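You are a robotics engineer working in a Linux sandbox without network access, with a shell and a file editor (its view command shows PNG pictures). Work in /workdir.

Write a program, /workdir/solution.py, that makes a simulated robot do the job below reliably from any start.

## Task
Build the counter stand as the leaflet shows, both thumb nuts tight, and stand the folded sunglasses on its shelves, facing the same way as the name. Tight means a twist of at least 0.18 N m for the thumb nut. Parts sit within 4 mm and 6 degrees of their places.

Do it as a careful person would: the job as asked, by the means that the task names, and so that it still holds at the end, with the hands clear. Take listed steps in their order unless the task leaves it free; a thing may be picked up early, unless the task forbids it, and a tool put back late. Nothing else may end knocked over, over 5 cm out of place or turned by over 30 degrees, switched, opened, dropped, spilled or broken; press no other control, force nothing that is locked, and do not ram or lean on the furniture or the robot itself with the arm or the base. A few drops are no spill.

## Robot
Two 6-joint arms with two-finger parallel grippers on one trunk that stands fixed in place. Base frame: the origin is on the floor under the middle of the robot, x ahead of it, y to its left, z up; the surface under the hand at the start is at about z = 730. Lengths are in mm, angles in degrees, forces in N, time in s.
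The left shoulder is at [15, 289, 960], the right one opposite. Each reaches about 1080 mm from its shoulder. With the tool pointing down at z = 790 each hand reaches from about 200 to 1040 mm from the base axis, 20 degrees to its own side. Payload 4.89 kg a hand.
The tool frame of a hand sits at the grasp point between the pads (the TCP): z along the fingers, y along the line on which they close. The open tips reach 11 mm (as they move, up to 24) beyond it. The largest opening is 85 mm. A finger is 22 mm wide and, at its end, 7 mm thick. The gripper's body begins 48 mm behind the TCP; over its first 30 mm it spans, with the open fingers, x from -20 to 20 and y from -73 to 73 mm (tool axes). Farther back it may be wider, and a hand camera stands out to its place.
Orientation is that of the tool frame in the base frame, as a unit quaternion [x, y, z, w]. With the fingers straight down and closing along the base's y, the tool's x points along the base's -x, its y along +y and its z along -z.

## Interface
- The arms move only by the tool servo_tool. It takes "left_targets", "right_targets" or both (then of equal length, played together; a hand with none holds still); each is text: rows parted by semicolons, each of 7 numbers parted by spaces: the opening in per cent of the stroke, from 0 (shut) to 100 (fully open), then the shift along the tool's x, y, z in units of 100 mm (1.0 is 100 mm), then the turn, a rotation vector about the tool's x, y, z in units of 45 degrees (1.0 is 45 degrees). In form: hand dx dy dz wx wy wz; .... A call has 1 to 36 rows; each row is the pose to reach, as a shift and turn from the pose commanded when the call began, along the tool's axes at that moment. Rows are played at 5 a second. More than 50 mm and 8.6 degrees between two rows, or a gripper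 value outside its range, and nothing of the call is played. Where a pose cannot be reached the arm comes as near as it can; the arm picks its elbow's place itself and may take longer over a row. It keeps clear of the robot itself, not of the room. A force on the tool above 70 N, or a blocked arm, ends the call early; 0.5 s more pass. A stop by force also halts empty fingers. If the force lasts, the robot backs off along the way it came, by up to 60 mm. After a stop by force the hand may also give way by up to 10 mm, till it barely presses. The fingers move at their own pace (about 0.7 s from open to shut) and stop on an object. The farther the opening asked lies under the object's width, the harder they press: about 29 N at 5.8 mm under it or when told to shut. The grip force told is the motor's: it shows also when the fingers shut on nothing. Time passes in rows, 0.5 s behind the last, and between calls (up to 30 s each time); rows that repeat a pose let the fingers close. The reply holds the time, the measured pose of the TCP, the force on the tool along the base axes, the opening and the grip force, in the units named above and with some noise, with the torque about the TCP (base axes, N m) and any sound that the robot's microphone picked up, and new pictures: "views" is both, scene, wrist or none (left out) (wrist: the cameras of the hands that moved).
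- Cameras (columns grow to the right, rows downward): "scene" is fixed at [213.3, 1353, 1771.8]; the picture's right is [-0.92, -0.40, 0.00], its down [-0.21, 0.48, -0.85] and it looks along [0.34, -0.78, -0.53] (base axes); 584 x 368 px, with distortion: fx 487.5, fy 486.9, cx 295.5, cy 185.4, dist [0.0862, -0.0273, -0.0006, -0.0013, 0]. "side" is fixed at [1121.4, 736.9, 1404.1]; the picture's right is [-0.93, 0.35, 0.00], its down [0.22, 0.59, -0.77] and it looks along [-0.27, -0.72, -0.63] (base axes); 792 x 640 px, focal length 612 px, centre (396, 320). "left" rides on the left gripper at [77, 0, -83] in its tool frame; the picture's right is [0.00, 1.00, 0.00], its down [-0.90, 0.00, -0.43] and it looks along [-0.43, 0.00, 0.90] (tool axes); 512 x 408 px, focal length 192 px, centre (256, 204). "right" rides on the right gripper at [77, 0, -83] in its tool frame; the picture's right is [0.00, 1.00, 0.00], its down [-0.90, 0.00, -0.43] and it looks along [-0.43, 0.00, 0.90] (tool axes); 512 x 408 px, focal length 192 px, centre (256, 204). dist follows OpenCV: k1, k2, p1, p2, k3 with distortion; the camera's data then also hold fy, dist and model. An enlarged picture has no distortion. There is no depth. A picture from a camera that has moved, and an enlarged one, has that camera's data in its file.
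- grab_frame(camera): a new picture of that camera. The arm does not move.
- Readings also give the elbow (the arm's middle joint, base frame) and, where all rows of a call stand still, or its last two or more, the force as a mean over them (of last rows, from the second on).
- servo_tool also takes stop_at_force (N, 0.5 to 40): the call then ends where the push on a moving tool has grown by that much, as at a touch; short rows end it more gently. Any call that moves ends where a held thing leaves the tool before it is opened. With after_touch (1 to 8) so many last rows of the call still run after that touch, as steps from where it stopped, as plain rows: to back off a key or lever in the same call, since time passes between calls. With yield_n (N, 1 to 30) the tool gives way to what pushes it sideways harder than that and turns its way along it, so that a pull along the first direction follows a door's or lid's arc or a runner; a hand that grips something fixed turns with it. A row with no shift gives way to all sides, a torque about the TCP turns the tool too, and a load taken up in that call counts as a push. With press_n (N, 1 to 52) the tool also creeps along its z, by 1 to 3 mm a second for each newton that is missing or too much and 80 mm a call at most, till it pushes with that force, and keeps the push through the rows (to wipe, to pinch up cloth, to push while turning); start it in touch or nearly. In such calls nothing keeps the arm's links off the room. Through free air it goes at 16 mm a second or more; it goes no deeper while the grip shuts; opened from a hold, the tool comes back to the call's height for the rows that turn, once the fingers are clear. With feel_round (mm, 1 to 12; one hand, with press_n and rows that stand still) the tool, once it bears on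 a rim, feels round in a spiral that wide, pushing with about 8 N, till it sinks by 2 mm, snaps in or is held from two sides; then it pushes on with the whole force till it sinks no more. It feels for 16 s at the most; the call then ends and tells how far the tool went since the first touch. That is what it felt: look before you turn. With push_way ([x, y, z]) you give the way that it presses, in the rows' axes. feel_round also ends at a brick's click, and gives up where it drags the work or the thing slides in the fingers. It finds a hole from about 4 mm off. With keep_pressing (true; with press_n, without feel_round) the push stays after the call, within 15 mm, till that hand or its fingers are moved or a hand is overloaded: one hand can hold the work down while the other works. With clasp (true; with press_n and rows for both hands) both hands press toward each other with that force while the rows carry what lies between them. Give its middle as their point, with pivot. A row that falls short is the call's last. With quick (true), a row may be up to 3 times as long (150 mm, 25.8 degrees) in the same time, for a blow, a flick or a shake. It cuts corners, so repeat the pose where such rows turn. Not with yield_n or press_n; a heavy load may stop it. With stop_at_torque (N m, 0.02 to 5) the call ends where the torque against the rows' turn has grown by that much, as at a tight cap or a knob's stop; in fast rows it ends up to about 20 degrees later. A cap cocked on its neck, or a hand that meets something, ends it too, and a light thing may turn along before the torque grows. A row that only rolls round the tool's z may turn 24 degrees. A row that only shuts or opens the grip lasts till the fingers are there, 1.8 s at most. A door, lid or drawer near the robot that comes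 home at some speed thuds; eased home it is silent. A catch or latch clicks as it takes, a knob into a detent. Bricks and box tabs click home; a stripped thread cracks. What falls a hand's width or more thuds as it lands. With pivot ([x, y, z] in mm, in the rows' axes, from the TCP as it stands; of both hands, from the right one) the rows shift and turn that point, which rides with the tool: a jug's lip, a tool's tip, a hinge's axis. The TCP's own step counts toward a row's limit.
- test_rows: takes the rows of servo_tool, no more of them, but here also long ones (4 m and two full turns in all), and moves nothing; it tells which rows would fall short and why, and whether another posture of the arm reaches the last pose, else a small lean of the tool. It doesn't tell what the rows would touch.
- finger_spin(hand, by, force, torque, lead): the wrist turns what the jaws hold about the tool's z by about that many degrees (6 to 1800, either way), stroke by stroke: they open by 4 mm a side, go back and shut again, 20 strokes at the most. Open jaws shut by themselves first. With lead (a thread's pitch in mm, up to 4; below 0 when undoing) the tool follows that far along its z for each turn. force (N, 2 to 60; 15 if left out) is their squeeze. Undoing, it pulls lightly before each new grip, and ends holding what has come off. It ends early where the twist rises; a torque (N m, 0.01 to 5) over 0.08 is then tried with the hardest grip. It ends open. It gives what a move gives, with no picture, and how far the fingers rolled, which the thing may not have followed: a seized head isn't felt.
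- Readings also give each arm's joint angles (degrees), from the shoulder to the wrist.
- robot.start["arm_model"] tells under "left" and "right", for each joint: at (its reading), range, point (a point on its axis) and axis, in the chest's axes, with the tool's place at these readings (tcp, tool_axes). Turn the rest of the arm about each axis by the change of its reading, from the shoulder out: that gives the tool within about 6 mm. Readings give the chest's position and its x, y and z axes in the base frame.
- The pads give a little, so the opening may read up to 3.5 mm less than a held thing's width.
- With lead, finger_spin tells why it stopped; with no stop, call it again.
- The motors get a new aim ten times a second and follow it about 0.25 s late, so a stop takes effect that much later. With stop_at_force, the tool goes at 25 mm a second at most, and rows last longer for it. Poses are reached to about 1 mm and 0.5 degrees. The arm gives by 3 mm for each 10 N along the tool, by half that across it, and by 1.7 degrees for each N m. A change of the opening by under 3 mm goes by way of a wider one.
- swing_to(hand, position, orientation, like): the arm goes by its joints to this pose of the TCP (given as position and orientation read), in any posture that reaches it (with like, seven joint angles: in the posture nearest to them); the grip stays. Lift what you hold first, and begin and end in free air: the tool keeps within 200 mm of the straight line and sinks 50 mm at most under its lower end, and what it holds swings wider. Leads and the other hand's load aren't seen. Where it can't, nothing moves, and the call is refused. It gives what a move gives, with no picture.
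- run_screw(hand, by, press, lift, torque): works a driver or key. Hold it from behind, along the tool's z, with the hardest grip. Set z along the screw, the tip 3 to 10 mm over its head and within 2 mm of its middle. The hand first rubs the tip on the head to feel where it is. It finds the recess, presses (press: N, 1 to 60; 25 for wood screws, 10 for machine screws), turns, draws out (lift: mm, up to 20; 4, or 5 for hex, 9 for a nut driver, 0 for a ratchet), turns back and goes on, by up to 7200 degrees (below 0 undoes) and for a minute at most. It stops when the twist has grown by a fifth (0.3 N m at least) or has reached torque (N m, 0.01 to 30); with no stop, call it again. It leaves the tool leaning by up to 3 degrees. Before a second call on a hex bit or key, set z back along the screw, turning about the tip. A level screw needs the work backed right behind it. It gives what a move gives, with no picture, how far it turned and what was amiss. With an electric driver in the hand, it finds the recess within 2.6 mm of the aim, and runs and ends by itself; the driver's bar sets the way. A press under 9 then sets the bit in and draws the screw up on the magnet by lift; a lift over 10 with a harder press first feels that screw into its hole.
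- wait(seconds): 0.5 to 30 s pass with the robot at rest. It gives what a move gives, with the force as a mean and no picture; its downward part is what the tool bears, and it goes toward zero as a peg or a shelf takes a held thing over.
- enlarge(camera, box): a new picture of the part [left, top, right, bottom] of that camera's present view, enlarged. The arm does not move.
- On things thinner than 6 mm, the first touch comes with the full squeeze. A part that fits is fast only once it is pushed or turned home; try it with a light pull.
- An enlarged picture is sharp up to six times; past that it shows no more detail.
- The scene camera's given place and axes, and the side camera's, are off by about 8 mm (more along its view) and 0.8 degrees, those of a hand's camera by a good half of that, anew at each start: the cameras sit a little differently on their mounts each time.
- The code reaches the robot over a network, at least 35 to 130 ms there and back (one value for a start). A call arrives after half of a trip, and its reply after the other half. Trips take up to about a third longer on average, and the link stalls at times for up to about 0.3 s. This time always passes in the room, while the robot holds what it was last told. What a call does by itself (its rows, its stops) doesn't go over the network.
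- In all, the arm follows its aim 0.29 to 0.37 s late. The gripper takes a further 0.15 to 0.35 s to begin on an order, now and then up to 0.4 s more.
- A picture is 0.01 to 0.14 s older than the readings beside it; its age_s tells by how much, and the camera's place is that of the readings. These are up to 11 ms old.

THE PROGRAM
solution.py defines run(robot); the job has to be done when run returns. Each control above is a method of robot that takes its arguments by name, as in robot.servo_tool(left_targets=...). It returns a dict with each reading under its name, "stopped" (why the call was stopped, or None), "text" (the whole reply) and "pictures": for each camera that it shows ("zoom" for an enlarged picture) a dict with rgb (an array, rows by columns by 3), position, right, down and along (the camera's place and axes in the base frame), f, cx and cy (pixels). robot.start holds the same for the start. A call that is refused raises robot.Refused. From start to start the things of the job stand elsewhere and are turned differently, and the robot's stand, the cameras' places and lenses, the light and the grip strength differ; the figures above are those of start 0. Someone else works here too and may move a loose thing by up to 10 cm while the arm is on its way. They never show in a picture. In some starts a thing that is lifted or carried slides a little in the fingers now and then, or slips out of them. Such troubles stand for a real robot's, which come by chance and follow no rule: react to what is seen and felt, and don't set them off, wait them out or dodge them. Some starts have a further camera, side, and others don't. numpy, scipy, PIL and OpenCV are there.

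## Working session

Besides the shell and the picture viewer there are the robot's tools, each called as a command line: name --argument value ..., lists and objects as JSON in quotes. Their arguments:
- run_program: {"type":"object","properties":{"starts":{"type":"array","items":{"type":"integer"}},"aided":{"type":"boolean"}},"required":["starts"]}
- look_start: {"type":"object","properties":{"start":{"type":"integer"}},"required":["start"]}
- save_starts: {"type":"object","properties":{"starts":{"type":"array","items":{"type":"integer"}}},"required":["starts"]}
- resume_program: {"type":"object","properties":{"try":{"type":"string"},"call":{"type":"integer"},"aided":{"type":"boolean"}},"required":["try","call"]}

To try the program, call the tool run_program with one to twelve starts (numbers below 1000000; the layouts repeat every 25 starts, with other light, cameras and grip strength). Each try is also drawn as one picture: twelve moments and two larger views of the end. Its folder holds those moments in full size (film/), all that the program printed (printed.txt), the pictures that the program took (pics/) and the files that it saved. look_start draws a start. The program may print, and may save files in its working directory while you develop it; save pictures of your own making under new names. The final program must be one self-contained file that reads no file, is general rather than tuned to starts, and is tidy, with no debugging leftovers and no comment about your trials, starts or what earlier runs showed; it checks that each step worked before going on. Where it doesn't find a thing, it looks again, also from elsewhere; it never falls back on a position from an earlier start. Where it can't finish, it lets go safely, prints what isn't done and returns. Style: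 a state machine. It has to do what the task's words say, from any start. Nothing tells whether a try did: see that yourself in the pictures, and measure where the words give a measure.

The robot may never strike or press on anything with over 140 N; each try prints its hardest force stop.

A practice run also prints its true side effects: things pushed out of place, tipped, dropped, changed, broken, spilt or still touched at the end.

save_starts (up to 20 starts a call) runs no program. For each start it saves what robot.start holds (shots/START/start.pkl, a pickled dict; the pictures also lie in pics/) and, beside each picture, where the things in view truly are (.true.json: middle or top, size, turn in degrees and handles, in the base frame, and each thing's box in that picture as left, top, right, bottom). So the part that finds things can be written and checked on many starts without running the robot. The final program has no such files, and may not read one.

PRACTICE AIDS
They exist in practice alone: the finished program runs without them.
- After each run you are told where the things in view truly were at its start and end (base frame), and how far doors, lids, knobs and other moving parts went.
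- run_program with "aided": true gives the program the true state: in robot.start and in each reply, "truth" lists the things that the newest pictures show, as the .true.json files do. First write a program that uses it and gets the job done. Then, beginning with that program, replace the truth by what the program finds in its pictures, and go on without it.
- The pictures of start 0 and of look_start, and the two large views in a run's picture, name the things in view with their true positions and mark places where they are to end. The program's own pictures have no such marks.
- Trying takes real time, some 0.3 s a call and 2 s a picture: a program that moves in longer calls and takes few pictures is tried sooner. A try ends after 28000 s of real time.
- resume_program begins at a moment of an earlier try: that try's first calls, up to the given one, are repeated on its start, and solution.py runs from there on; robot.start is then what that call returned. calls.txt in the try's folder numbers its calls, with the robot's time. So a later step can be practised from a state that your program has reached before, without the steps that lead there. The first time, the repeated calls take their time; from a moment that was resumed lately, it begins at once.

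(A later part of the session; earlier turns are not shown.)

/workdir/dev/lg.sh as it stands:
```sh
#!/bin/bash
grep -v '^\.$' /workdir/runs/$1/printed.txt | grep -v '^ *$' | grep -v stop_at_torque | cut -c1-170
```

run_program --starts '[57,60,68,73,50]' --aided true

```text
start 57: the program ran to its end; ended at 1215 s after 621 calls; force stops 0; side effects: none; picture: runs/020_start57/film.png
truly, at the start (base frame, mm): concrete foot middle [839.0, -2.0, 748.0], turned -94.0 degrees; short maple post middle [807.0, 344.0, 787.0], turned -76.0 degrees; small shelf middle [739.0, -355.0, 740.0], turned 112.0 degrees; sample sunglasses middle [703.0, 115.0, 752.0], turned -110.0 degrees; long maple post middle [828.0, 257.0, 814.0], turned -76.0 degrees; small shelf middle [932.0, -380.0, 740.0], turned -76.0 degrees; sample sunglasses middle [663.0, -91.0, 751.0], turned -70.0 degrees; grooved upright middle [880.0, 362.0, 825.0], turned -76.0 degrees; grooved upright middle [901.0, 275.0, 825.0], turned 104.0 degrees; mirror panel middle [966.0, 337.0, 801.0], turned -76.0 degrees; name board middle [1065.0, -163.0, 746.0], turned 73.0 degrees; thumb nut middle [793.0, -212.0, 738.0], turned -115.0 degrees; thumb nut middle [740.0, -482.0, 738.0], turned -160.0 degrees; drilled block middle [887.0, 318.0, 743.0], turned -76.0 degrees; orange sample sunglasses left temple middle [713.0, 116.0, 757.0], turned to 88.0 degrees (shut 88.0, open 0.0); orange sample sunglasses right temple middle [715.0, 107.0, 757.0], turned to 87.6 degrees (shut 88.0, open 0.0)
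truly, at the end (base frame, mm): concrete foot middle [839.0, -2.0, 748.0], turned -94.0 degrees; short maple post middle [838.0, 86.0, 789.0], turned -94.0 degrees; small shelf middle [804.0, -88.0, 873.0], turned -94.0 degrees; sample sunglasses middle [792.0, 88.0, 835.0], turned -92.0 degrees; long maple post middle [826.0, -89.0, 816.0], turned -94.0 degrees; small shelf middle [816.0, 87.0, 818.0], turned -92.0 degrees; sample sunglasses middle [782.0, -86.0, 889.0], turned -93.0 degrees; grooved upright middle [891.0, 57.0, 827.0], turned -94.0 degrees; grooved upright middle [883.0, -67.0, 827.0], turned 86.0 degrees; mirror panel middle [886.0, -4.0, 831.0], turned -93.0 degrees; name board middle [886.0, -4.0, 920.0], turned -93.0 degrees; thumb nut middle [824.0, -89.0, 891.0], turned 164.0 degrees; thumb nut middle [836.0, 87.0, 836.0], turned -98.0 degrees
truly, parts that move: orange sample sunglasses left temple turns from 88 (shut) to 0 (open) degrees: 88 at the start, 88 to 88 on the way, 88 at the end; orange sample sunglasses right temple turns from 88 (shut) to 0 (open) degrees: 87.6 at the start, 87.6 to 88 on the way, 87.6 at the end; white sample sunglasses left temple turns from 88 (shut) to 0 (open) degrees: 88 at the start, 88 to 88 on the way, 88 at the end; white sample sunglasses right temple turns from 88 (shut) to 0 (open) degrees: 87.6 at the start, 87.6 to 87.9 on the way, 87.6 at the end
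.2] | true [ 1.7  1.  -0.1] yaw 2 tilt 0
     #128 measure board q0.87 a0.57 s1.88 shift [-0.1 -0.   0.1] [-0.2  0.1  0.1] | true [-0.6  0.1  0.4] yaw 0 tilt 0
     #129 measure orange glasses q0.79 a0.53 s1.41 shift [ 0.7  0.9 -0. ] [1.2 0.7 0.3] | true [-1.2  0.3  0.7] yaw -0 tilt 2
     #130 measure white glasses q0.72 a0.42 s1.65 shift [-0.2  0.2 -0.3] [ 0.9  0.5 -0.2] | true [ 0.  -0.3 -1.6] yaw -0 tilt 1
The stand is built and the sunglasses stand on it.
                                                                                                                                                                                                                                                                                                                                                                                                                                                                                                                                                                                                                                                                                                                                                                                                                                                                                                                                                                                                                                                                                                                                                                                                                                                                                                                                                                                                                                                                                                                                                                                                                                                                                                                                                                                                                                                                                                                                                                                                               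                                                                 
t=1215 done 12/12 rss 212 cpu 193

start 60: the program ran to its end; ended at 1069 s after 571 calls; force stops 0; side effects: none; picture: runs/020_start60/film.png
truly, at the start (base frame, mm): concrete foot middle [811.0, -24.0, 748.0], turned -81.0 degrees; short maple post middle [756.0, 318.0, 787.0], turned -72.0 degrees; small shelf middle [981.0, -71.0, 740.0], turned 106.0 degrees; sample sunglasses middle [669.0, 80.0, 752.0], turned -77.0 degrees; long maple post middle [785.0, 232.0, 814.0], turned -72.0 degrees; small shelf middle [881.0, -360.0, 740.0], turned 148.0 degrees; sample sunglasses middle [653.0, -101.0, 751.0], turned -75.0 degrees; grooved upright middle [828.0, 341.0, 825.0], turned -72.0 degrees; grooved upright middle [856.0, 256.0, 825.0], turned 108.0 degrees; mirror panel middle [916.0, 323.0, 801.0], turned -72.0 degrees; name board middle [1038.0, -386.0, 746.0], turned -107.0 degrees; thumb nut middle [704.0, -343.0, 738.0], turned 154.0 degrees; thumb nut middle [755.0, -263.0, 738.0], turned -9.0 degrees; white sample sunglasses right temple middle [668.0, -101.0, 756.0], turned to 87.6 degrees (shut 88.0, open 0.0); white sample sunglasses left temple middle [661.0, -95.0, 756.0], turned to 88.0 degrees (shut 88.0, open 0.0)
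truly, at the end (base frame, mm): concrete foot middle [811.0, -24.0, 748.0], turned -81.0 degrees; short maple post middle [791.0, 62.0, 789.0], turned -81.0 degrees; small shelf middle [794.0, -115.0, 873.0], turned -82.0 degrees; sample sunglasses middle [749.0, 56.0, 835.0], turned -82.0 degrees; long maple post middle [816.0, -112.0, 816.0], turned -81.0 degrees; small shelf middle [770.0, 58.0, 818.0], turned -82.0 degrees; sample sunglasses middle [775.0, -119.0, 889.0], turned -81.0 degrees; grooved upright middle [849.0, 44.0, 827.0], turned -81.0 degrees; grooved upright middle [867.0, -79.0, 827.0], turned 99.0 degrees; mirror panel middle [858.0, -17.0, 831.0], turned -82.0 degrees; name board middle [858.0, -18.0, 920.0], turned -81.0 degrees; thumb nut middle [814.0, -113.0, 891.0], turned -110.0 degrees; thumb nut middle [790.0, 61.0, 836.0], turned -73.0 degrees
truly, parts that move: white sample sunglasses right temple turns from 88 (shut) to 0 (open) degrees: 87.6 at the start, 87.6 to 88 on the way, 87.6 at the end; white sample sunglasses left temple turns from 88 (shut) to 0 (open) degrees: 88 at the start, 88 to 88 on the way, 88 at the end; orange sample sunglasses right temple turns from 88 (shut) to 0 (open) degrees: 87.6 at the start, 87.6 to 87.6 on the way, 87.6 at the end; orange sample sunglasses left temple turns from 88 (shut) to 0 (open) degrees: 88 at the start, 88 to 88 on the way, 88 at the end
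0.   0.2] | true [-0.6  0.3 -0.2] yaw -1 tilt 0
     #125 measure board q0.92 a0.70 s1.67 shift [-0.4 -0.2 -0. ] [-0.5 -0.   0.1] | true [-0.1 -0.4  0.2] yaw 0 tilt 0
     #126 measure orange glasses q0.78 a0.54 s1.44 shift [0.2 0.7 0.8] [2.  0.3 0.2] | true [ 0.   0.7 -0. ] yaw 0 tilt 2
     #127 measure white glasses q0.73 a0.46 s1.61 shift [ 0.2  0.5 -0.6] [1.6 0.  0.1] | true [ 0.3  0.  -1.3] yaw -0 tilt 1
The stand is built and the sunglasses stand on it.
                                                                                                                                                                                                                                                                                                                                                                                                                                                                                                                                                                                                                                                                                                                                                                                                                                                                                                                                                                                                                                                                                                                                                                                                                                                                                                                                                                                                                                                                                                                                                                                                                                                                                                                                                                                                                                                                                                                                                                                                               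                                                                 
t=1069 done 12/12 rss 211 cpu 186

start 68: the program ran to its end; ended at 1124 s after 606 calls; force stops 0; side effects: none; picture: runs/020_start68/film.png
truly, at the start (base frame, mm): concrete foot middle [865.0, -101.0, 748.0], turned -94.0 degrees; short maple post middle [816.0, 304.0, 787.0], turned -98.0 degrees; small shelf middle [1068.0, -219.0, 740.0], turned -5.0 degrees; sample sunglasses middle [681.0, 18.0, 752.0], turned -85.0 degrees; long maple post middle [803.0, 215.0, 814.0], turned -98.0 degrees; small shelf middle [759.0, -548.0, 740.0], turned -101.0 degrees; sample sunglasses middle [654.0, -237.0, 751.0], turned -80.0 degrees; grooved upright middle [890.0, 293.0, 825.0], turned -98.0 degrees; grooved upright middle [877.0, 204.0, 825.0], turned 82.0 degrees; mirror panel middle [961.0, 237.0, 801.0], turned -98.0 degrees; name board middle [1023.0, -403.0, 746.0], turned -127.0 degrees; thumb nut middle [731.0, -75.0, 738.0], turned 55.0 degrees; thumb nut middle [721.0, -304.0, 738.0], turned 9.0 degrees; white sample sunglasses right temple middle [669.0, -239.0, 756.0], turned to 87.6 degrees (shut 88.0, open 0.0); white sample sunglasses left temple middle [662.0, -232.0, 756.0], turned to 88.0 degrees (shut 88.0, open 0.0); orange sample sunglasses left temple middle [689.0, 22.0, 757.0], turned to 88.0 degrees (shut 88.0, open 0.0)
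truly, at the end (base frame, mm): concrete foot middle [865.0, -101.0, 748.0], turned -94.0 degrees; short maple post middle [864.0, -12.0, 789.0], turned -94.0 degrees; small shelf middle [829.0, -186.0, 873.0], turned -94.0 degrees; sample sunglasses middle [822.0, -10.0, 835.0], turned -93.0 degrees; long maple post middle [851.0, -188.0, 816.0], turned -94.0 degrees; small shelf middle [843.0, -11.0, 818.0], turned -95.0 degrees; sample sunglasses middle [808.0, -185.0, 889.0], turned -93.0 degrees; grooved upright middle [917.0, -42.0, 827.0], turned -94.0 degrees; grooved upright middle [909.0, -166.0, 827.0], turned 86.0 degrees; mirror panel middle [913.0, -104.0, 831.0], turned -94.0 degrees; name board middle [913.0, -103.0, 920.0], turned -94.0 degrees; thumb nut middle [863.0, -12.0, 836.0], turned 162.0 degrees; thumb nut middle [849.0, -188.0, 891.0], turned 18.0 degrees
truly, parts that move: white sample sunglasses right temple turns from 88 (shut) to 0 (open) degrees: 87.6 at the start, 87.6 to 88 on the way, 87.6 at the end; white sample sunglasses left temple turns from 88 (shut) to 0 (open) degrees: 88 at the start, 88 to 88 on the way, 88 at the end; orange sample sunglasses left temple turns from 88 (shut) to 0 (open) degrees: 88 at the start, 88 to 88 on the way, 88 at the end; orange sample sunglasses right temple turns from 88 (shut) to 0 (open) degrees: 87.6 at the start, 87.6 to 88 on the way, 87.6 at the end
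 -0.5] | true [-0.9 -0.2 -0.5] yaw 1 tilt 0
     #132 measure board q0.90 a0.56 s1.90 shift [-0.6  0.2 -0.3] [-0.1  0.1  0.1] | true [-0.4  0.   0.2] yaw -1 tilt 0
     #133 measure orange glasses q0.70 a0.48 s1.57 shift [0.1 0.4 1.5] [ 0.4  0.1 -0.1] | true [-0.4 -0.1 -0.3] yaw 0 tilt 2
     #134 measure white glasses q0.70 a0.48 s1.63 shift [-1.2  1.9 -1. ] [2.6 0.6 0.3] | true [-0.4 -0.9  0.1] yaw -0 tilt 1
The stand is built and the sunglasses stand on it.
                                                                                                                                                                                                                                                                                                                                                                                                                                                                                                                                                                                                                                                                                                                                                                                                                                                                                                                                                                                                                                                                                                                                                                                                                                                                                                                                                                                                                                                                                                                                                                                                                                                                                                                                                                                                                                                                                                                                                                                                               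                                                                 
t=1124 done 12/12 rss 214 cpu 187

start 73: the program ran to its end; ended at 2055 s after 927 calls; force stops 0; side effects: stand glasses white is still touched; stand glasses white left temple is still touched; picture: runs/020_start73/film.png
truly, at the start (base frame, mm): concrete foot middle [833.0, -170.0, 748.0], turned -95.0 degrees; short maple post middle [767.0, 176.0, 787.0], turned -87.0 degrees; small shelf middle [692.0, -604.0, 740.0], turned 84.0 degrees; sample sunglasses middle [679.0, -42.0, 752.0], turned -122.0 degrees; long maple post middle [772.0, 86.0, 814.0], turned -87.0 degrees; small shelf middle [760.0, -449.0, 740.0], turned -14.0 degrees; sample sunglasses middle [710.0, -282.0, 751.0], turned -83.0 degrees; grooved upright middle [841.0, 180.0, 825.0], turned -87.0 degrees; grooved upright middle [847.0, 90.0, 825.0], turned 93.0 degrees; mirror panel middle [922.0, 140.0, 801.0], turned -87.0 degrees; name board middle [1044.0, -300.0, 746.0], turned 177.0 degrees; thumb nut middle [1002.0, -523.0, 738.0], turned 41.0 degrees; thumb nut middle [642.0, -252.0, 738.0], turned -82.0 degrees; drilled block middle [841.0, 135.0, 743.0], turned -87.0 degrees; white sample sunglasses left temple middle [718.0, -277.0, 756.0], turned to 88.0 degrees (shut 88.0, open 0.0); white sample sunglasses right temple middle [724.0, -284.0, 756.0], turned to 87.6 degrees (shut 88.0, open 0.0)
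truly, at the end (base frame, mm): concrete foot middle [833.0, -170.0, 748.0], turned -95.0 degrees; short maple post middle [834.0, -81.0, 789.0], turned -5.0 degrees; small shelf middle [795.0, -252.0, 873.0], turned -94.0 degrees; sample sunglasses middle [791.0, -77.0, 835.0], turned -95.0 degrees; long maple post middle [817.0, -255.0, 816.0], turned 175.0 degrees; small shelf middle [812.0, -80.0, 818.0], turned -94.0 degrees; sample sunglasses middle [723.0, -281.0, 846.0], turned -83.0 degrees; grooved upright middle [886.0, -112.0, 827.0], turned -95.0 degrees; grooved upright middle [875.0, -236.0, 827.0], turned 85.0 degrees; mirror panel middle [880.0, -173.0, 831.0], turned -95.0 degrees; name board middle [881.0, -174.0, 920.0], turned -95.0 degrees; thumb nut middle [816.0, -253.0, 891.0], turned 157.0 degrees; thumb nut middle [833.0, -81.0, 836.0], turned 56.0 degrees; white sample sunglasses left temple middle [732.0, -276.0, 851.0], turned to 88.0 degrees (shut 88.0, open 0.0); white sample sunglasses right temple middle [738.0, -283.0, 851.0], turned to 87.5 degrees (shut 88.0, open 0.0); orange sample sunglasses right temple middle [805.0, -82.0, 840.0], turned to 87.6 degrees (shut 88.0, open 0.0)
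truly, parts that move: white sample sunglasses left temple turns from 88 (shut) to 0 (open) degrees: 88 at the start, 88 to 88 on the way, 88 at the end; white sample sunglasses right temple turns from 88 (shut) to 0 (open) degrees: 87.6 at the start, 87.2 to 87.7 on the way, 87.5 at the end; orange sample sunglasses right temple turns from 88 (shut) to 0 (open) degrees: 87.6 at the start, 87.2 to 88 on the way, 87.6 at the end; orange sample sunglasses left temple turns from 88 (shut) to 0 (open) degrees: 88 at the start, 87.9 to 88 on the way, 88 at the end
                                                                                                                                                                                                                                                                                                                                                                                                                                                                                                                                                                                                                                                                                                                                                                                                                                                                                                                                                                                                                                                                                                                                                                                                                                                                                                                                                                                                                                                                                                                                                                                                                                           
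t=2055 done 11/12 rss 210 cpu 451
319 mount: the shelf slipped out of the hand
319 recover shelf
325 search shelf
1146 mount: the orange glasses slipped out of the hand
1146 recover orange glasses
1151 search orange glasses
1378 mount: the white glasses does not go down to its place
1378 recover white glasses
1409 mount: the white glasses does not go down to its place
1409 recover white glasses
1440 mount: the white glasses does not go down to its place
1440 recover white glasses
1468 mount: the white glasses does not go down to its place
1468 recover white glasses
1499 mount: the white glasses does not go down to its place
1499 recover white glasses
1530 mount: the white glasses does not go down to its place
1530 recover white glasses
1561 mount: the white glasses does not go down to its place
1561 recover white glasses
1593 mount: the white glasses does not go down to its place
1593 recover white glasses

start 50: the program ran to its end; ended at 1183 s after 606 calls; force stops 0; side effects: none; picture: runs/020_start50/film.png
truly, at the start (base frame, mm): concrete foot middle [832.0, -104.0, 748.0], turned 71.0 degrees; short maple post middle [733.0, 236.0, 787.0], turned -86.0 degrees; small shelf middle [760.0, -460.0, 740.0], turned 105.0 degrees; sample sunglasses middle [639.0, -13.0, 752.0], turned -98.0 degrees; long maple post middle [740.0, 146.0, 814.0], turned -86.0 degrees; small shelf middle [949.0, -441.0, 740.0], turned -92.0 degrees; sample sunglasses middle [677.0, -167.0, 751.0], turned -90.0 degrees; grooved upright middle [808.0, 241.0, 825.0], turned -86.0 degrees; grooved upright middle [815.0, 152.0, 825.0], turned 94.0 degrees; mirror panel middle [890.0, 202.0, 801.0], turned -86.0 degrees; name board middle [1116.0,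 -389.0, 746.0], turned -117.0 degrees; thumb nut middle [637.0, -238.0, 738.0], turned -61.0 degrees; thumb nut middle [654.0, -422.0, 738.0], turned -154.0 degrees; white sample sunglasses right temple middle [691.0, -171.0, 756.0], turned to 87.6 degrees (shut 88.0, open 0.0); white sample sunglasses left temple middle [686.0, -163.0, 756.0], turned to 88.0 degrees (shut 88.0, open 0.0); orange sample sunglasses right temple middle [652.0, -19.0, 757.0], turned to 87.6 degrees (shut 88.0, open 0.0)
truly, at the end (base frame, mm): concrete foot middle [832.0, -104.0, 748.0], turned 71.0 degrees; short maple post middle [810.0, -189.0, 789.0], turned 161.0 degrees; small shelf middle [831.0, -197.0, 818.0], turned 71.0 degrees; sample sunglasses middle [851.0, -203.0, 835.0], turned 71.0 degrees; long maple post middle [868.0, -23.0, 816.0], turned -19.0 degrees; small shelf middle [890.0, -29.0, 873.0], turned 74.0 degrees; sample sunglasses middle [910.0, -37.0, 889.0], turned 74.0 degrees; grooved upright middle [807.0, -30.0, 827.0], turned -109.0 degrees; grooved upright middle [767.0, -147.0, 827.0], turned 71.0 degrees; mirror panel middle [787.0, -89.0, 831.0], turned -108.0 degrees; name board middle [787.0, -89.0, 920.0], turned 71.0 degrees; thumb nut middle [812.0, -190.0, 836.0], turned -49.0 degrees; thumb nut middle [870.0, -23.0, 891.0], turned -65.0 degrees
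truly, parts that move: white sample sunglasses right temple turns from 88 (shut) to 0 (open) degrees: 87.6 at the start, 87.6 to 88 on the way, 87.6 at the end; white sample sunglasses left temple turns from 88 (shut) to 0 (open) degrees: 88 at the start, 88 to 88 on the way, 88 at the end; orange sample sunglasses right temple turns from 88 (shut) to 0 (open) degrees: 87.6 at the start, 87.6 to 88 on the way, 87.6 at the end; orange sample sunglasses left temple turns from 88 (shut) to 0 (open) degrees: 88 at the start, 88 to 88 on the way, 88 at the end
76 s1.54 shift [ 0.5 -0.2  0.1] [ 0.1  0.2 -0. ] | true [-0.7 -0.4  0.2] yaw -0 tilt 0
     #129 measure orange glasses q0.73 a0.49 s1.50 shift [ 0.1 -0.7  0.7] [-0.3  0.2 -0.2] | true [-0.4  0.2 -0.2] yaw -0 tilt 2
     #130 measure white glasses q0.77 a0.34 s1.62 shift [ 0.1 -0.2  0.8] [ 0.5 -0.3  0.2] | true [-0.4 -1.1 -1.7] yaw 0 tilt 1
The stand is built and the sunglasses stand on it.
                                                                                                                                                                                                                                                                                                                                                                                                                                                                                                                                                                                                                                                                                                                                                                                                                                                                                                                                                                                                                                                                                                                                                                                                                                                                                                                                                                                                                                                                                                   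                                                                                                                                                                                                                                                                                                                                                                                                                                                                                                                                                                             
t=1183 done 12/12 rss 207 cpu 175
322 take: the shelf is no longer between the fingers
322 recover shelf
```

```bash
cd /workdir; dev/lg.sh 020_start73 | awk '/APPROACH orange/{f=1} f' | head -90; dev/lg.sh 020_start73 | tail -42 | head -18
```

```text
1124 APPROACH orange glasses
     #112 measure orange glasses q0.89 a0.73 s0.79 shift [ 0.2 -0.9  0. ] [ 0.   0.  -0.2] | true [0.1 0.6 0.5] yaw 1 tilt 0
1129 TAKE orange glasses
     #113 measure orange glasses q0.89 a0.68 s0.78 shift [0.  0.2 0. ] [0.  0.  0.2] | true [0.1 0.4 0.5] yaw 0 tilt 0
     clasp w 19.0 21.8 F [0.1 0.4 0. ]
     plan orange glasses right seat 0.4 spot (0, 6.15, 32) w 18.3 skew 0 lean 0 cpu 0
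1143 MOUNT orange glasses
       > the held thing left the tool; the commanded pose at [-15.8 -49.8  90.8] -13 F [-0.9  0.6  0.8] tz -0.01 w 13.5 0.0 {}
mount: the orange glasses slipped out of the hand
1146 RECOVER orange glasses
1151 SEARCH orange glasses
     #114 measure foot q0.97 a0.41 s0.49 shift [-0.2 -0.5  0. ] [ 0.  -0.  -0.1] | true [0.2 0.1 0. ] yaw 0 tilt 0
     #115 measure block q0.86 a0.80 s2.05 shift [ 1.  -1.5  0. ] [0. 0. 0.] | true [-0.1  0.6  0. ] yaw -1 tilt 0
     #116 measure orange glasses q0.49 a-0.42 s1.75 shift [-0.  -3.8 -3.5] [ 0.4  0.1 -0.9] | true [-62.9  55.2 -86. ] yaw -26 tilt 90
     #117 find orange glasses q0.63 a0.43 s1.72 at [707.6 -11.  745.3] up [-0. -1. -0.] | true [0.2 0.4 0.7] yaw -0 tilt 90
     #118 measure orange glasses q0.60 a0.37 s3.37 shift [ 0.1  0.5 -0. ] [ 0.  -0.  -0.2] | true [ 0.1 -0.1  0.7] yaw -0 tilt 90
     #119 find orange glasses q0.60 a0.37 s3.38 at [707.7 -10.4 745.3] up [-0. -1. -0.] | true [ 0.  -0.2  0.7] yaw -0 tilt 90
     plan orange glasses left hand over 3.8 spot (36, 0, 22.0) w 44 skew 0 lean 90 cpu 3
1214 APPROACH orange glasses
     #120 measure orange glasses q0.61 a0.32 s0.80 shift [-0.  -0.2  0. ] [ 0.  -0.   0.2] | true [0.1 0.1 0.7] yaw -0 tilt 90
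     #121 find orange glasses q0.00 a0.00 s0.00 at [0. 0. 0.] up [0. 0. 1.] | true [726.  -22.  724.5] yaw -122 tilt 90
1250 TAKE orange glasses
     #122 measure orange glasses q0.61 a0.35 s0.68 shift [-0.3  0.5  0. ] [ 0.  -0.   0.4] | true [ 0.5 -0.4  0.7] yaw -1 tilt 90
     clasp w 44.0 17.2 F [ 0.3  0.7 -0.7]
     plan orange glasses left hand over 3.7 spot (36, 0, 22.0) w 44 skew 0 lean 90 cpu 2
1264 HAND_OVER orange glasses
     #123 measure orange glasses q0.70 a0.47 s1.45 shift [-0.8 -0.1  0.5] [0.6 3.1 0.2] | true [-0.3 -0.4  1.2] yaw -0 tilt 1
     #124 measure orange glasses q0.66 a0.47 s1.44 shift [-0.8 -0.2  0.5] [0.4 3.  0.9] | true [-0.3 -0.5  0.7] yaw -0 tilt 1
     clasp w 11.8 18.3 F [-0.7 -0.2 -1.4]
     plan orange glasses right seat 0.5 spot (-54, 3.0, 32) w 12 skew 0 lean 0 cpu 1
1300 MOUNT orange glasses
     #125 measure orange glasses q0.68 a0.45 s1.51 shift [-0.4  0.5 -1.2] [-0.8  0.7  0.6] | true [-1.  -0.3  0.2] yaw -0 tilt 1
     #126 measure orange glasses q0.68 a0.45 s1.51 shift [-0.2  0.5 -0.6] [-0.7  0.3  0.6] | true [-0.9 -0.5  0.5] yaw -0 tilt 1
     #127 measure shelf q0.92 a0.64 s1.12 shift [-0.3 -1.4  0. ] [ 1.5 -0.   1.8] | true [-0.7 -0.2  0.6] yaw -1 tilt 1
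       > the force on the tool changed by as much as was  at [-0.2 -0.4 -0.7] 1 F [-0.4 -0.5  0.5] tz 0.01 w 11.8 17.5 {'stop_at_force': 2.5}
1320 RELEASE orange glasses
     #128 measure orange glasses q0.73 a0.44 s1.61 shift [ 0.2 -1.8 -1.7] [-0.4 -0.2  0.2] | true [0.1 0.6 1.2] yaw 0 tilt 2
     plan white glasses right seat 2.5 spot (-54, 3.0, 32) w 12 skew 12 lean 0 cpu 1
1330 APPROACH white glasses
     #129 measure white glasses q0.80 a0.58 s0.87 shift [ 0.1 -0.4  0. ] [0.  0.  0.1] | true [-0.2  0.4 -0.5] yaw -0 tilt 0
1340 TAKE white glasses
     #130 measure white glasses q0.86 a0.63 s0.76 shift [-0.3  0.3  0. ] [0.  0.  0.1] | true [ 0.1  0.1 -0.5] yaw -0 tilt 0
     clasp w 12.0 16.4 F [-0.6 -0.5  0.3]
     plan white glasses right seat 0.5 spot (-54, 3.0, 32) w 12 skew 0 lean 0 cpu 0
1354 MOUNT white glasses
     #131 measure white glasses q0.73 a0.43 s1.48 shift [-0.2 -0.3 -0.8] [-0.7 -0.1  1.1] | true [ 0.6 -0.2 -0.4] yaw 0 tilt 1
     #132 measure white glasses q0.72 a0.44 s1.48 shift [-0.1 -0.3 -1. ] [-0.7 -0.1  1.1] | true [ 0.6 -0.1 -0.5] yaw 0 tilt 1
     #133 measure shelf q0.83 a0.68 s1.61 shift [-0.5 -3.1  0.2] [ 0.8 -0.2  1.2] | true [ 0.  -0.5  0.2] yaw 0 tilt 1
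       > the force on the tool changed by as much as was  at [ 0.3 -1.4  5.9] 1 F [0.4 0.4 0.8] tz 0.0 w 12.0 16.5 {'stop_at_force': 2.5}
       > - at [-0.2 -1.2  4.8] 1 F [0.3 1.1 4.4] tz -0.01 w 12.0 16.2 {'press_n': 5.5}
mount: the white glasses does not go down to its place
1378 RECOVER white glasses
     plan white glasses right seat 0.5 spot (-54, 3.0, 32) w 12 skew 0 lean 1 cpu 1
1385 MOUNT white glasses
     #134 measure white glasses q0.66 a0.37 s1.48 shift [-0.1 -0.1  0.2] [-0.1  0.5 -0.2] | true [ 0.4  0.2 -0.6] yaw -0 tilt 1
     #135 measure white glasses q0.66 a0.37 s1.48 shift [-0.1 -0.1  0.3] [-0.1  0.5 -0.1] | true [ 0.4  0.2 -0.6] yaw -0 tilt 1
     #136 measure shelf q0.94 a0.80 s1.30 shift [-2.7 -2.8  0. ] [ 1.1 -1.5  1.2] | true [-0.5 -0.6  0.5] yaw 0 tilt 2
       > the force on the tool changed by as much as was  at [-0.9 -1.   5.1] 1 F [0.5 0.4 0.1] tz 0.02 w 12.0 16.4 {'stop_at_force': 2.5}
       > - at [-1.3 -0.7  4.7] 1 F [-0.4  1.1  5.2] tz -0.01 w 12.0 15.6 {'press_n': 5.5}
mount: the white glasses does not go down to its place
1409 RECOVER white glasses
     plan white glasses right seat 0.5 spot (-54, 3.0, 32) w 12 skew 0 lean 1 cpu 2
1416 MOUNT white glasses
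     #137 measure white glasses q0.67 a0.34 s1.46 shift [ 0. -0.  0.] [-0.1 -0.4  0. ] | true [ 0.2  0.6 -1. ] yaw 0 tilt 2
     #138 measure white glasses q0.68 a0.35 s1.46 shift [-0.1 -0.  -0. ] [-0.1 -0.3  0.1] | true [ 0.2  0.6 -1.1] yaw 0 tilt 2
     #139 measure shelf q0.94 a0.76 s1.30 shift [-3.1 -2.9 -0.2] [ 1.3 -1.8  1.3] | true [-0.4  0.1  0.7] yaw -0 tilt 2
       > the force on the tool changed by as much as was  at [-0.6 -1.2  5.3] 1 F [ 0.2 -0.2  1. ] tz 0.0 w 12.0 16.3 {'stop_at_force': 2.5}
       > - at [-1.1 -0.8  4.7] 1 F [-0.2  0.6  5. ] tz -0.04 w 12.0 16.6 {'press_n': 5.5}
mount: the white glasses does not go down to its place
1440 RECOVER white glasses
     plan white glasses right seat 0.5 spot (-54, 3.0, 32) w 12 skew 0 lean 1 cpu 2
1446 MOUNT white glasses
     #140 measure white glasses q0.68 a0.28 s1.47 shift [ 0.3  0.  -0.2] [ 0.1 -0.  -0.1] | true [ 0.1  0.4 -0.9] yaw -0 tilt 2
     #141 measure white glasses q0.68 a0.27 s1.47 shift [ 0.3  0.  -0.2] [ 0.1 -0.1 -0.2] | true [ 0.1  0.4 -0.9] yaw -0 tilt 2
     #142 measure shelf q0.95 a0.77 s1.36 shift [-3.  -2.7  0. ] [ 1.1 -1.6  1.3] | true [-0.6  0.2  0.5] yaw -0 tilt 2
       > the force on the tool changed by as much as was  at [ 0.1 -1.9  5.3] 1 F [0.2 0.4 1.3] tz 0.05 w 12.0 16.4 {'stop_at_force': 2.5}
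       > - at [-0.6 -1.1  4.8] 1 F [-0.6 -0.6  4.6] tz 0.0 w 12.0 16.0 {'press_n': 5.5}
mount: the white glasses does not go down to its place
1468 RECOVER white glasses
     plan white glasses right seat 0.5 spot (-54, 3.0, 32) w 12 skew 0 lean 1 cpu 2
1475 MOUNT white glasses
     #143 measure white glasses q0.66 a0.31 s1.47 shift [ 0.5 -0.  -0.5] [ 0.1 -3.4  0. ] | true [-0.1  0.1 -1.4] yaw 0 tilt 4
     #144 measure white glasses q0.67 a0.31 s1.47 shift [ 0.5 -0.  -0.4] [ 0.1 -3.3  0. ] | true [-0.1  0.1 -1.4] yaw 0 tilt 4
     #145 measure shelf q0.92 a0.78 s1.34 shift [-2.7 -2.9 -0.1] [ 1.1 -1.6  1.2] | true [-0.3  0.4  0.6] yaw 0 tilt 2
       > the force on the tool changed by as much as was  at [-0.7 -2.2  5.7] 0 F [ 0.1 -0.6 -0.7] tz 0.0 w 12.0 16.1 {'stop_at_force': 2.5}
       > - at [-1.7 -1.1  5.1] 0 F [-0.3  0.4  5.9] tz -0.01 w 12.0 15.9 {'press_n': 5.5}
mount: the white glasses does not go down to its place
1499 RECOVER white glasses
     plan white glasses right seat 0.5 spot (-54, 3.0, 32) w 12 skew 0 lean 3 cpu 2
1507 MOUNT white glasses
     #196 measure shelf q0.95 a0.77 s1.28 shift [-3.  -2.9  0.3] [ 0.9 -1.7  1.3] | true [-0.4  0.1  0.1] yaw -0 tilt 2
       > the force on the tool changed by as much as was  at [-0.9 -1.1  5.3] 1 F [-0.2 -1.2  0.6] tz 0.0 w 12.0 16.1 {'stop_at_force': 2.5}
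       > - at [-1.8 -1.5  4.7] 1 F [-0.9  0.6  5.3] tz -0.01 w 12.0 16.1 {'press_n': 5.5}
mount: the white glasses does not go down to its place
2012 RECOVER white glasses
     plan white glasses right seat 0.6 spot (-54, 3.0, 32) w 12 skew 0 lean 8 cpu 1
2019 MOUNT white glasses
     #197 measure white glasses q0.69 a0.30 s1.49 shift [-0.7  0.1 -0.1] [ 0.1 -0.4 -0. ] | true [ 0.4  0.1 -1. ] yaw 1 tilt 2
     #198 measure white glasses q0.70 a0.31 s1.49 shift [-0.7  0.1  0.1] [ 0.  -0.2 -0.1] | true [ 0.4  0.2 -1. ] yaw 0 tilt 2
     #199 measure shelf q0.89 a0.73 s1.31 shift [-2.  -3.   0.3] [ 1.1 -1.6  1.2] | true [-0.2  1.2  0.2] yaw 0 tilt 2
       > the force on the tool changed by as much as was  at [ 0.3 -1.   5.5] 1 F [-0.5 -0.3  0.5] tz -0.03 w 12.0 15.6 {'stop_at_force': 2.5}
       > - at [-0.1 -0.5  4.9] 1 F [-0.3  0.6  5.9] tz 0.05 w 12.0 16.0 {'press_n': 5.5}
mount: the white glasses does not go down to its place
2042 GIVE_UP white glasses
2042 RECOVER white glasses
2042 PUT_BACK white glasses
     ARRIVE (np.float64(81.18940148191466), np.float64(0.3787007266561527)) [  8.3  34.7  86.1 121.1  98.5 -89.4] [  8.4  39.6  91.6 131.6  98.7 -89.6] ['t: 2047.4', 'rig
give_up: the right arm did not arrive
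```

View /workdir/runs/020_start73/film.png

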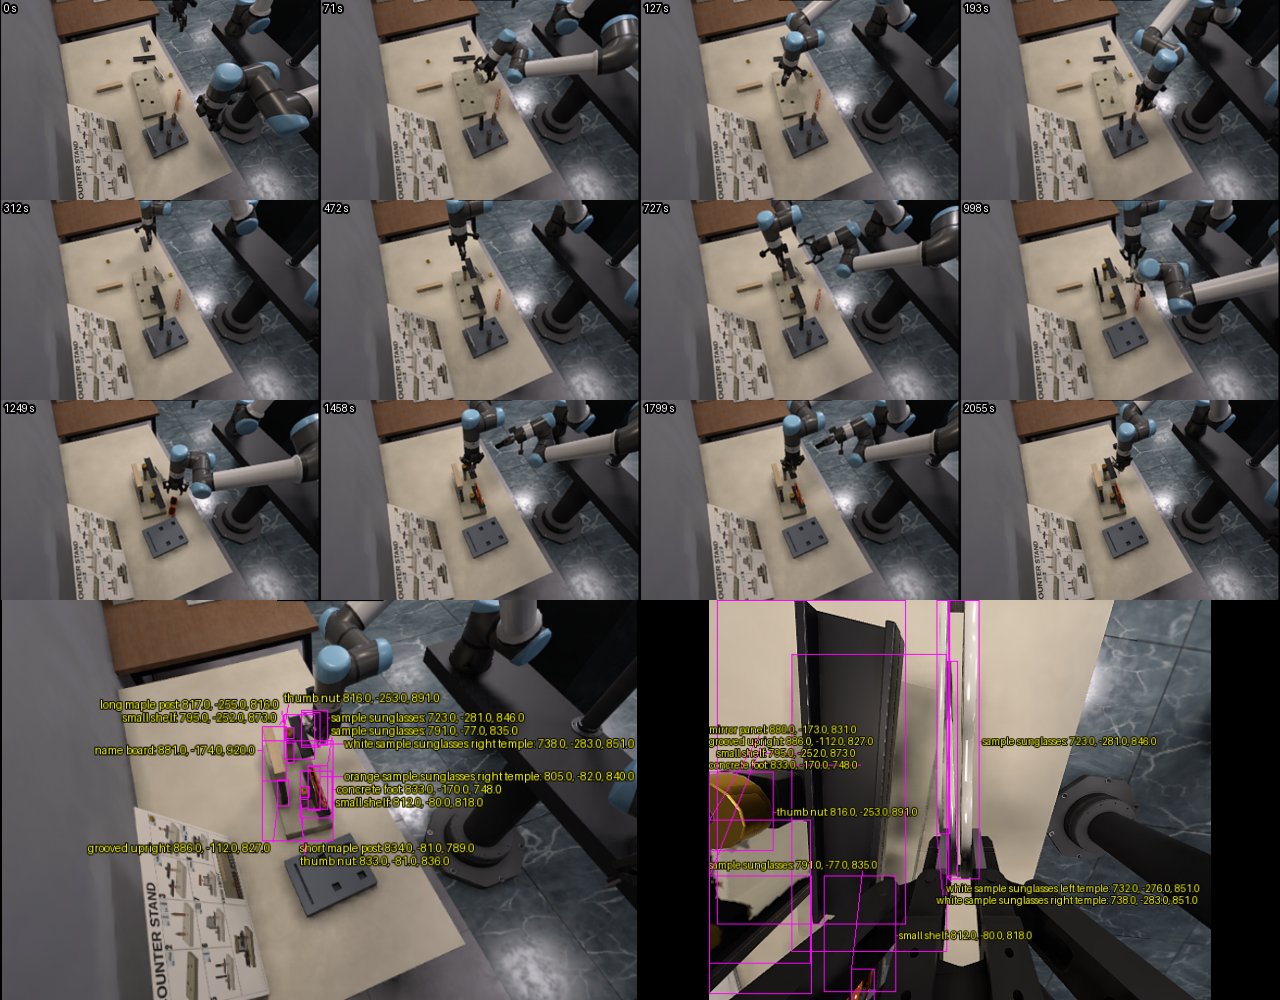

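```bash
cd /workdir && grep ARRIVE runs/020_start73/printed.txt | cut -c1-900; tail -5 runs/020_start73/calls.txt | cut -c1-200; python dev/cl.py 020_start73 '[131,133]' 1.2 2 0
```

```text
     ARRIVE (np.float64(81.18940148191466), np.float64(0.3787007266561527)) [  8.3  34.7  86.1 121.1  98.5 -89.4] [  8.4  39.6  91.6 131.6  98.7 -89.6] ['t: 2047.4', 'right hand out of reach, approached as far as the arm can: row 18 (row 18: the arm would meet the other arm; short by 15.0 mm and 0.0 degrees)', "right joints allow a turn about the tool's z of: [260.0, -80.0]"]
923 2041.5 s servo_tool
924 2042.4 s servo_tool
925 2047.4 s servo_tool
926 2049.0 s wait
927 2055.3 s servo_tool
import 3.1
```

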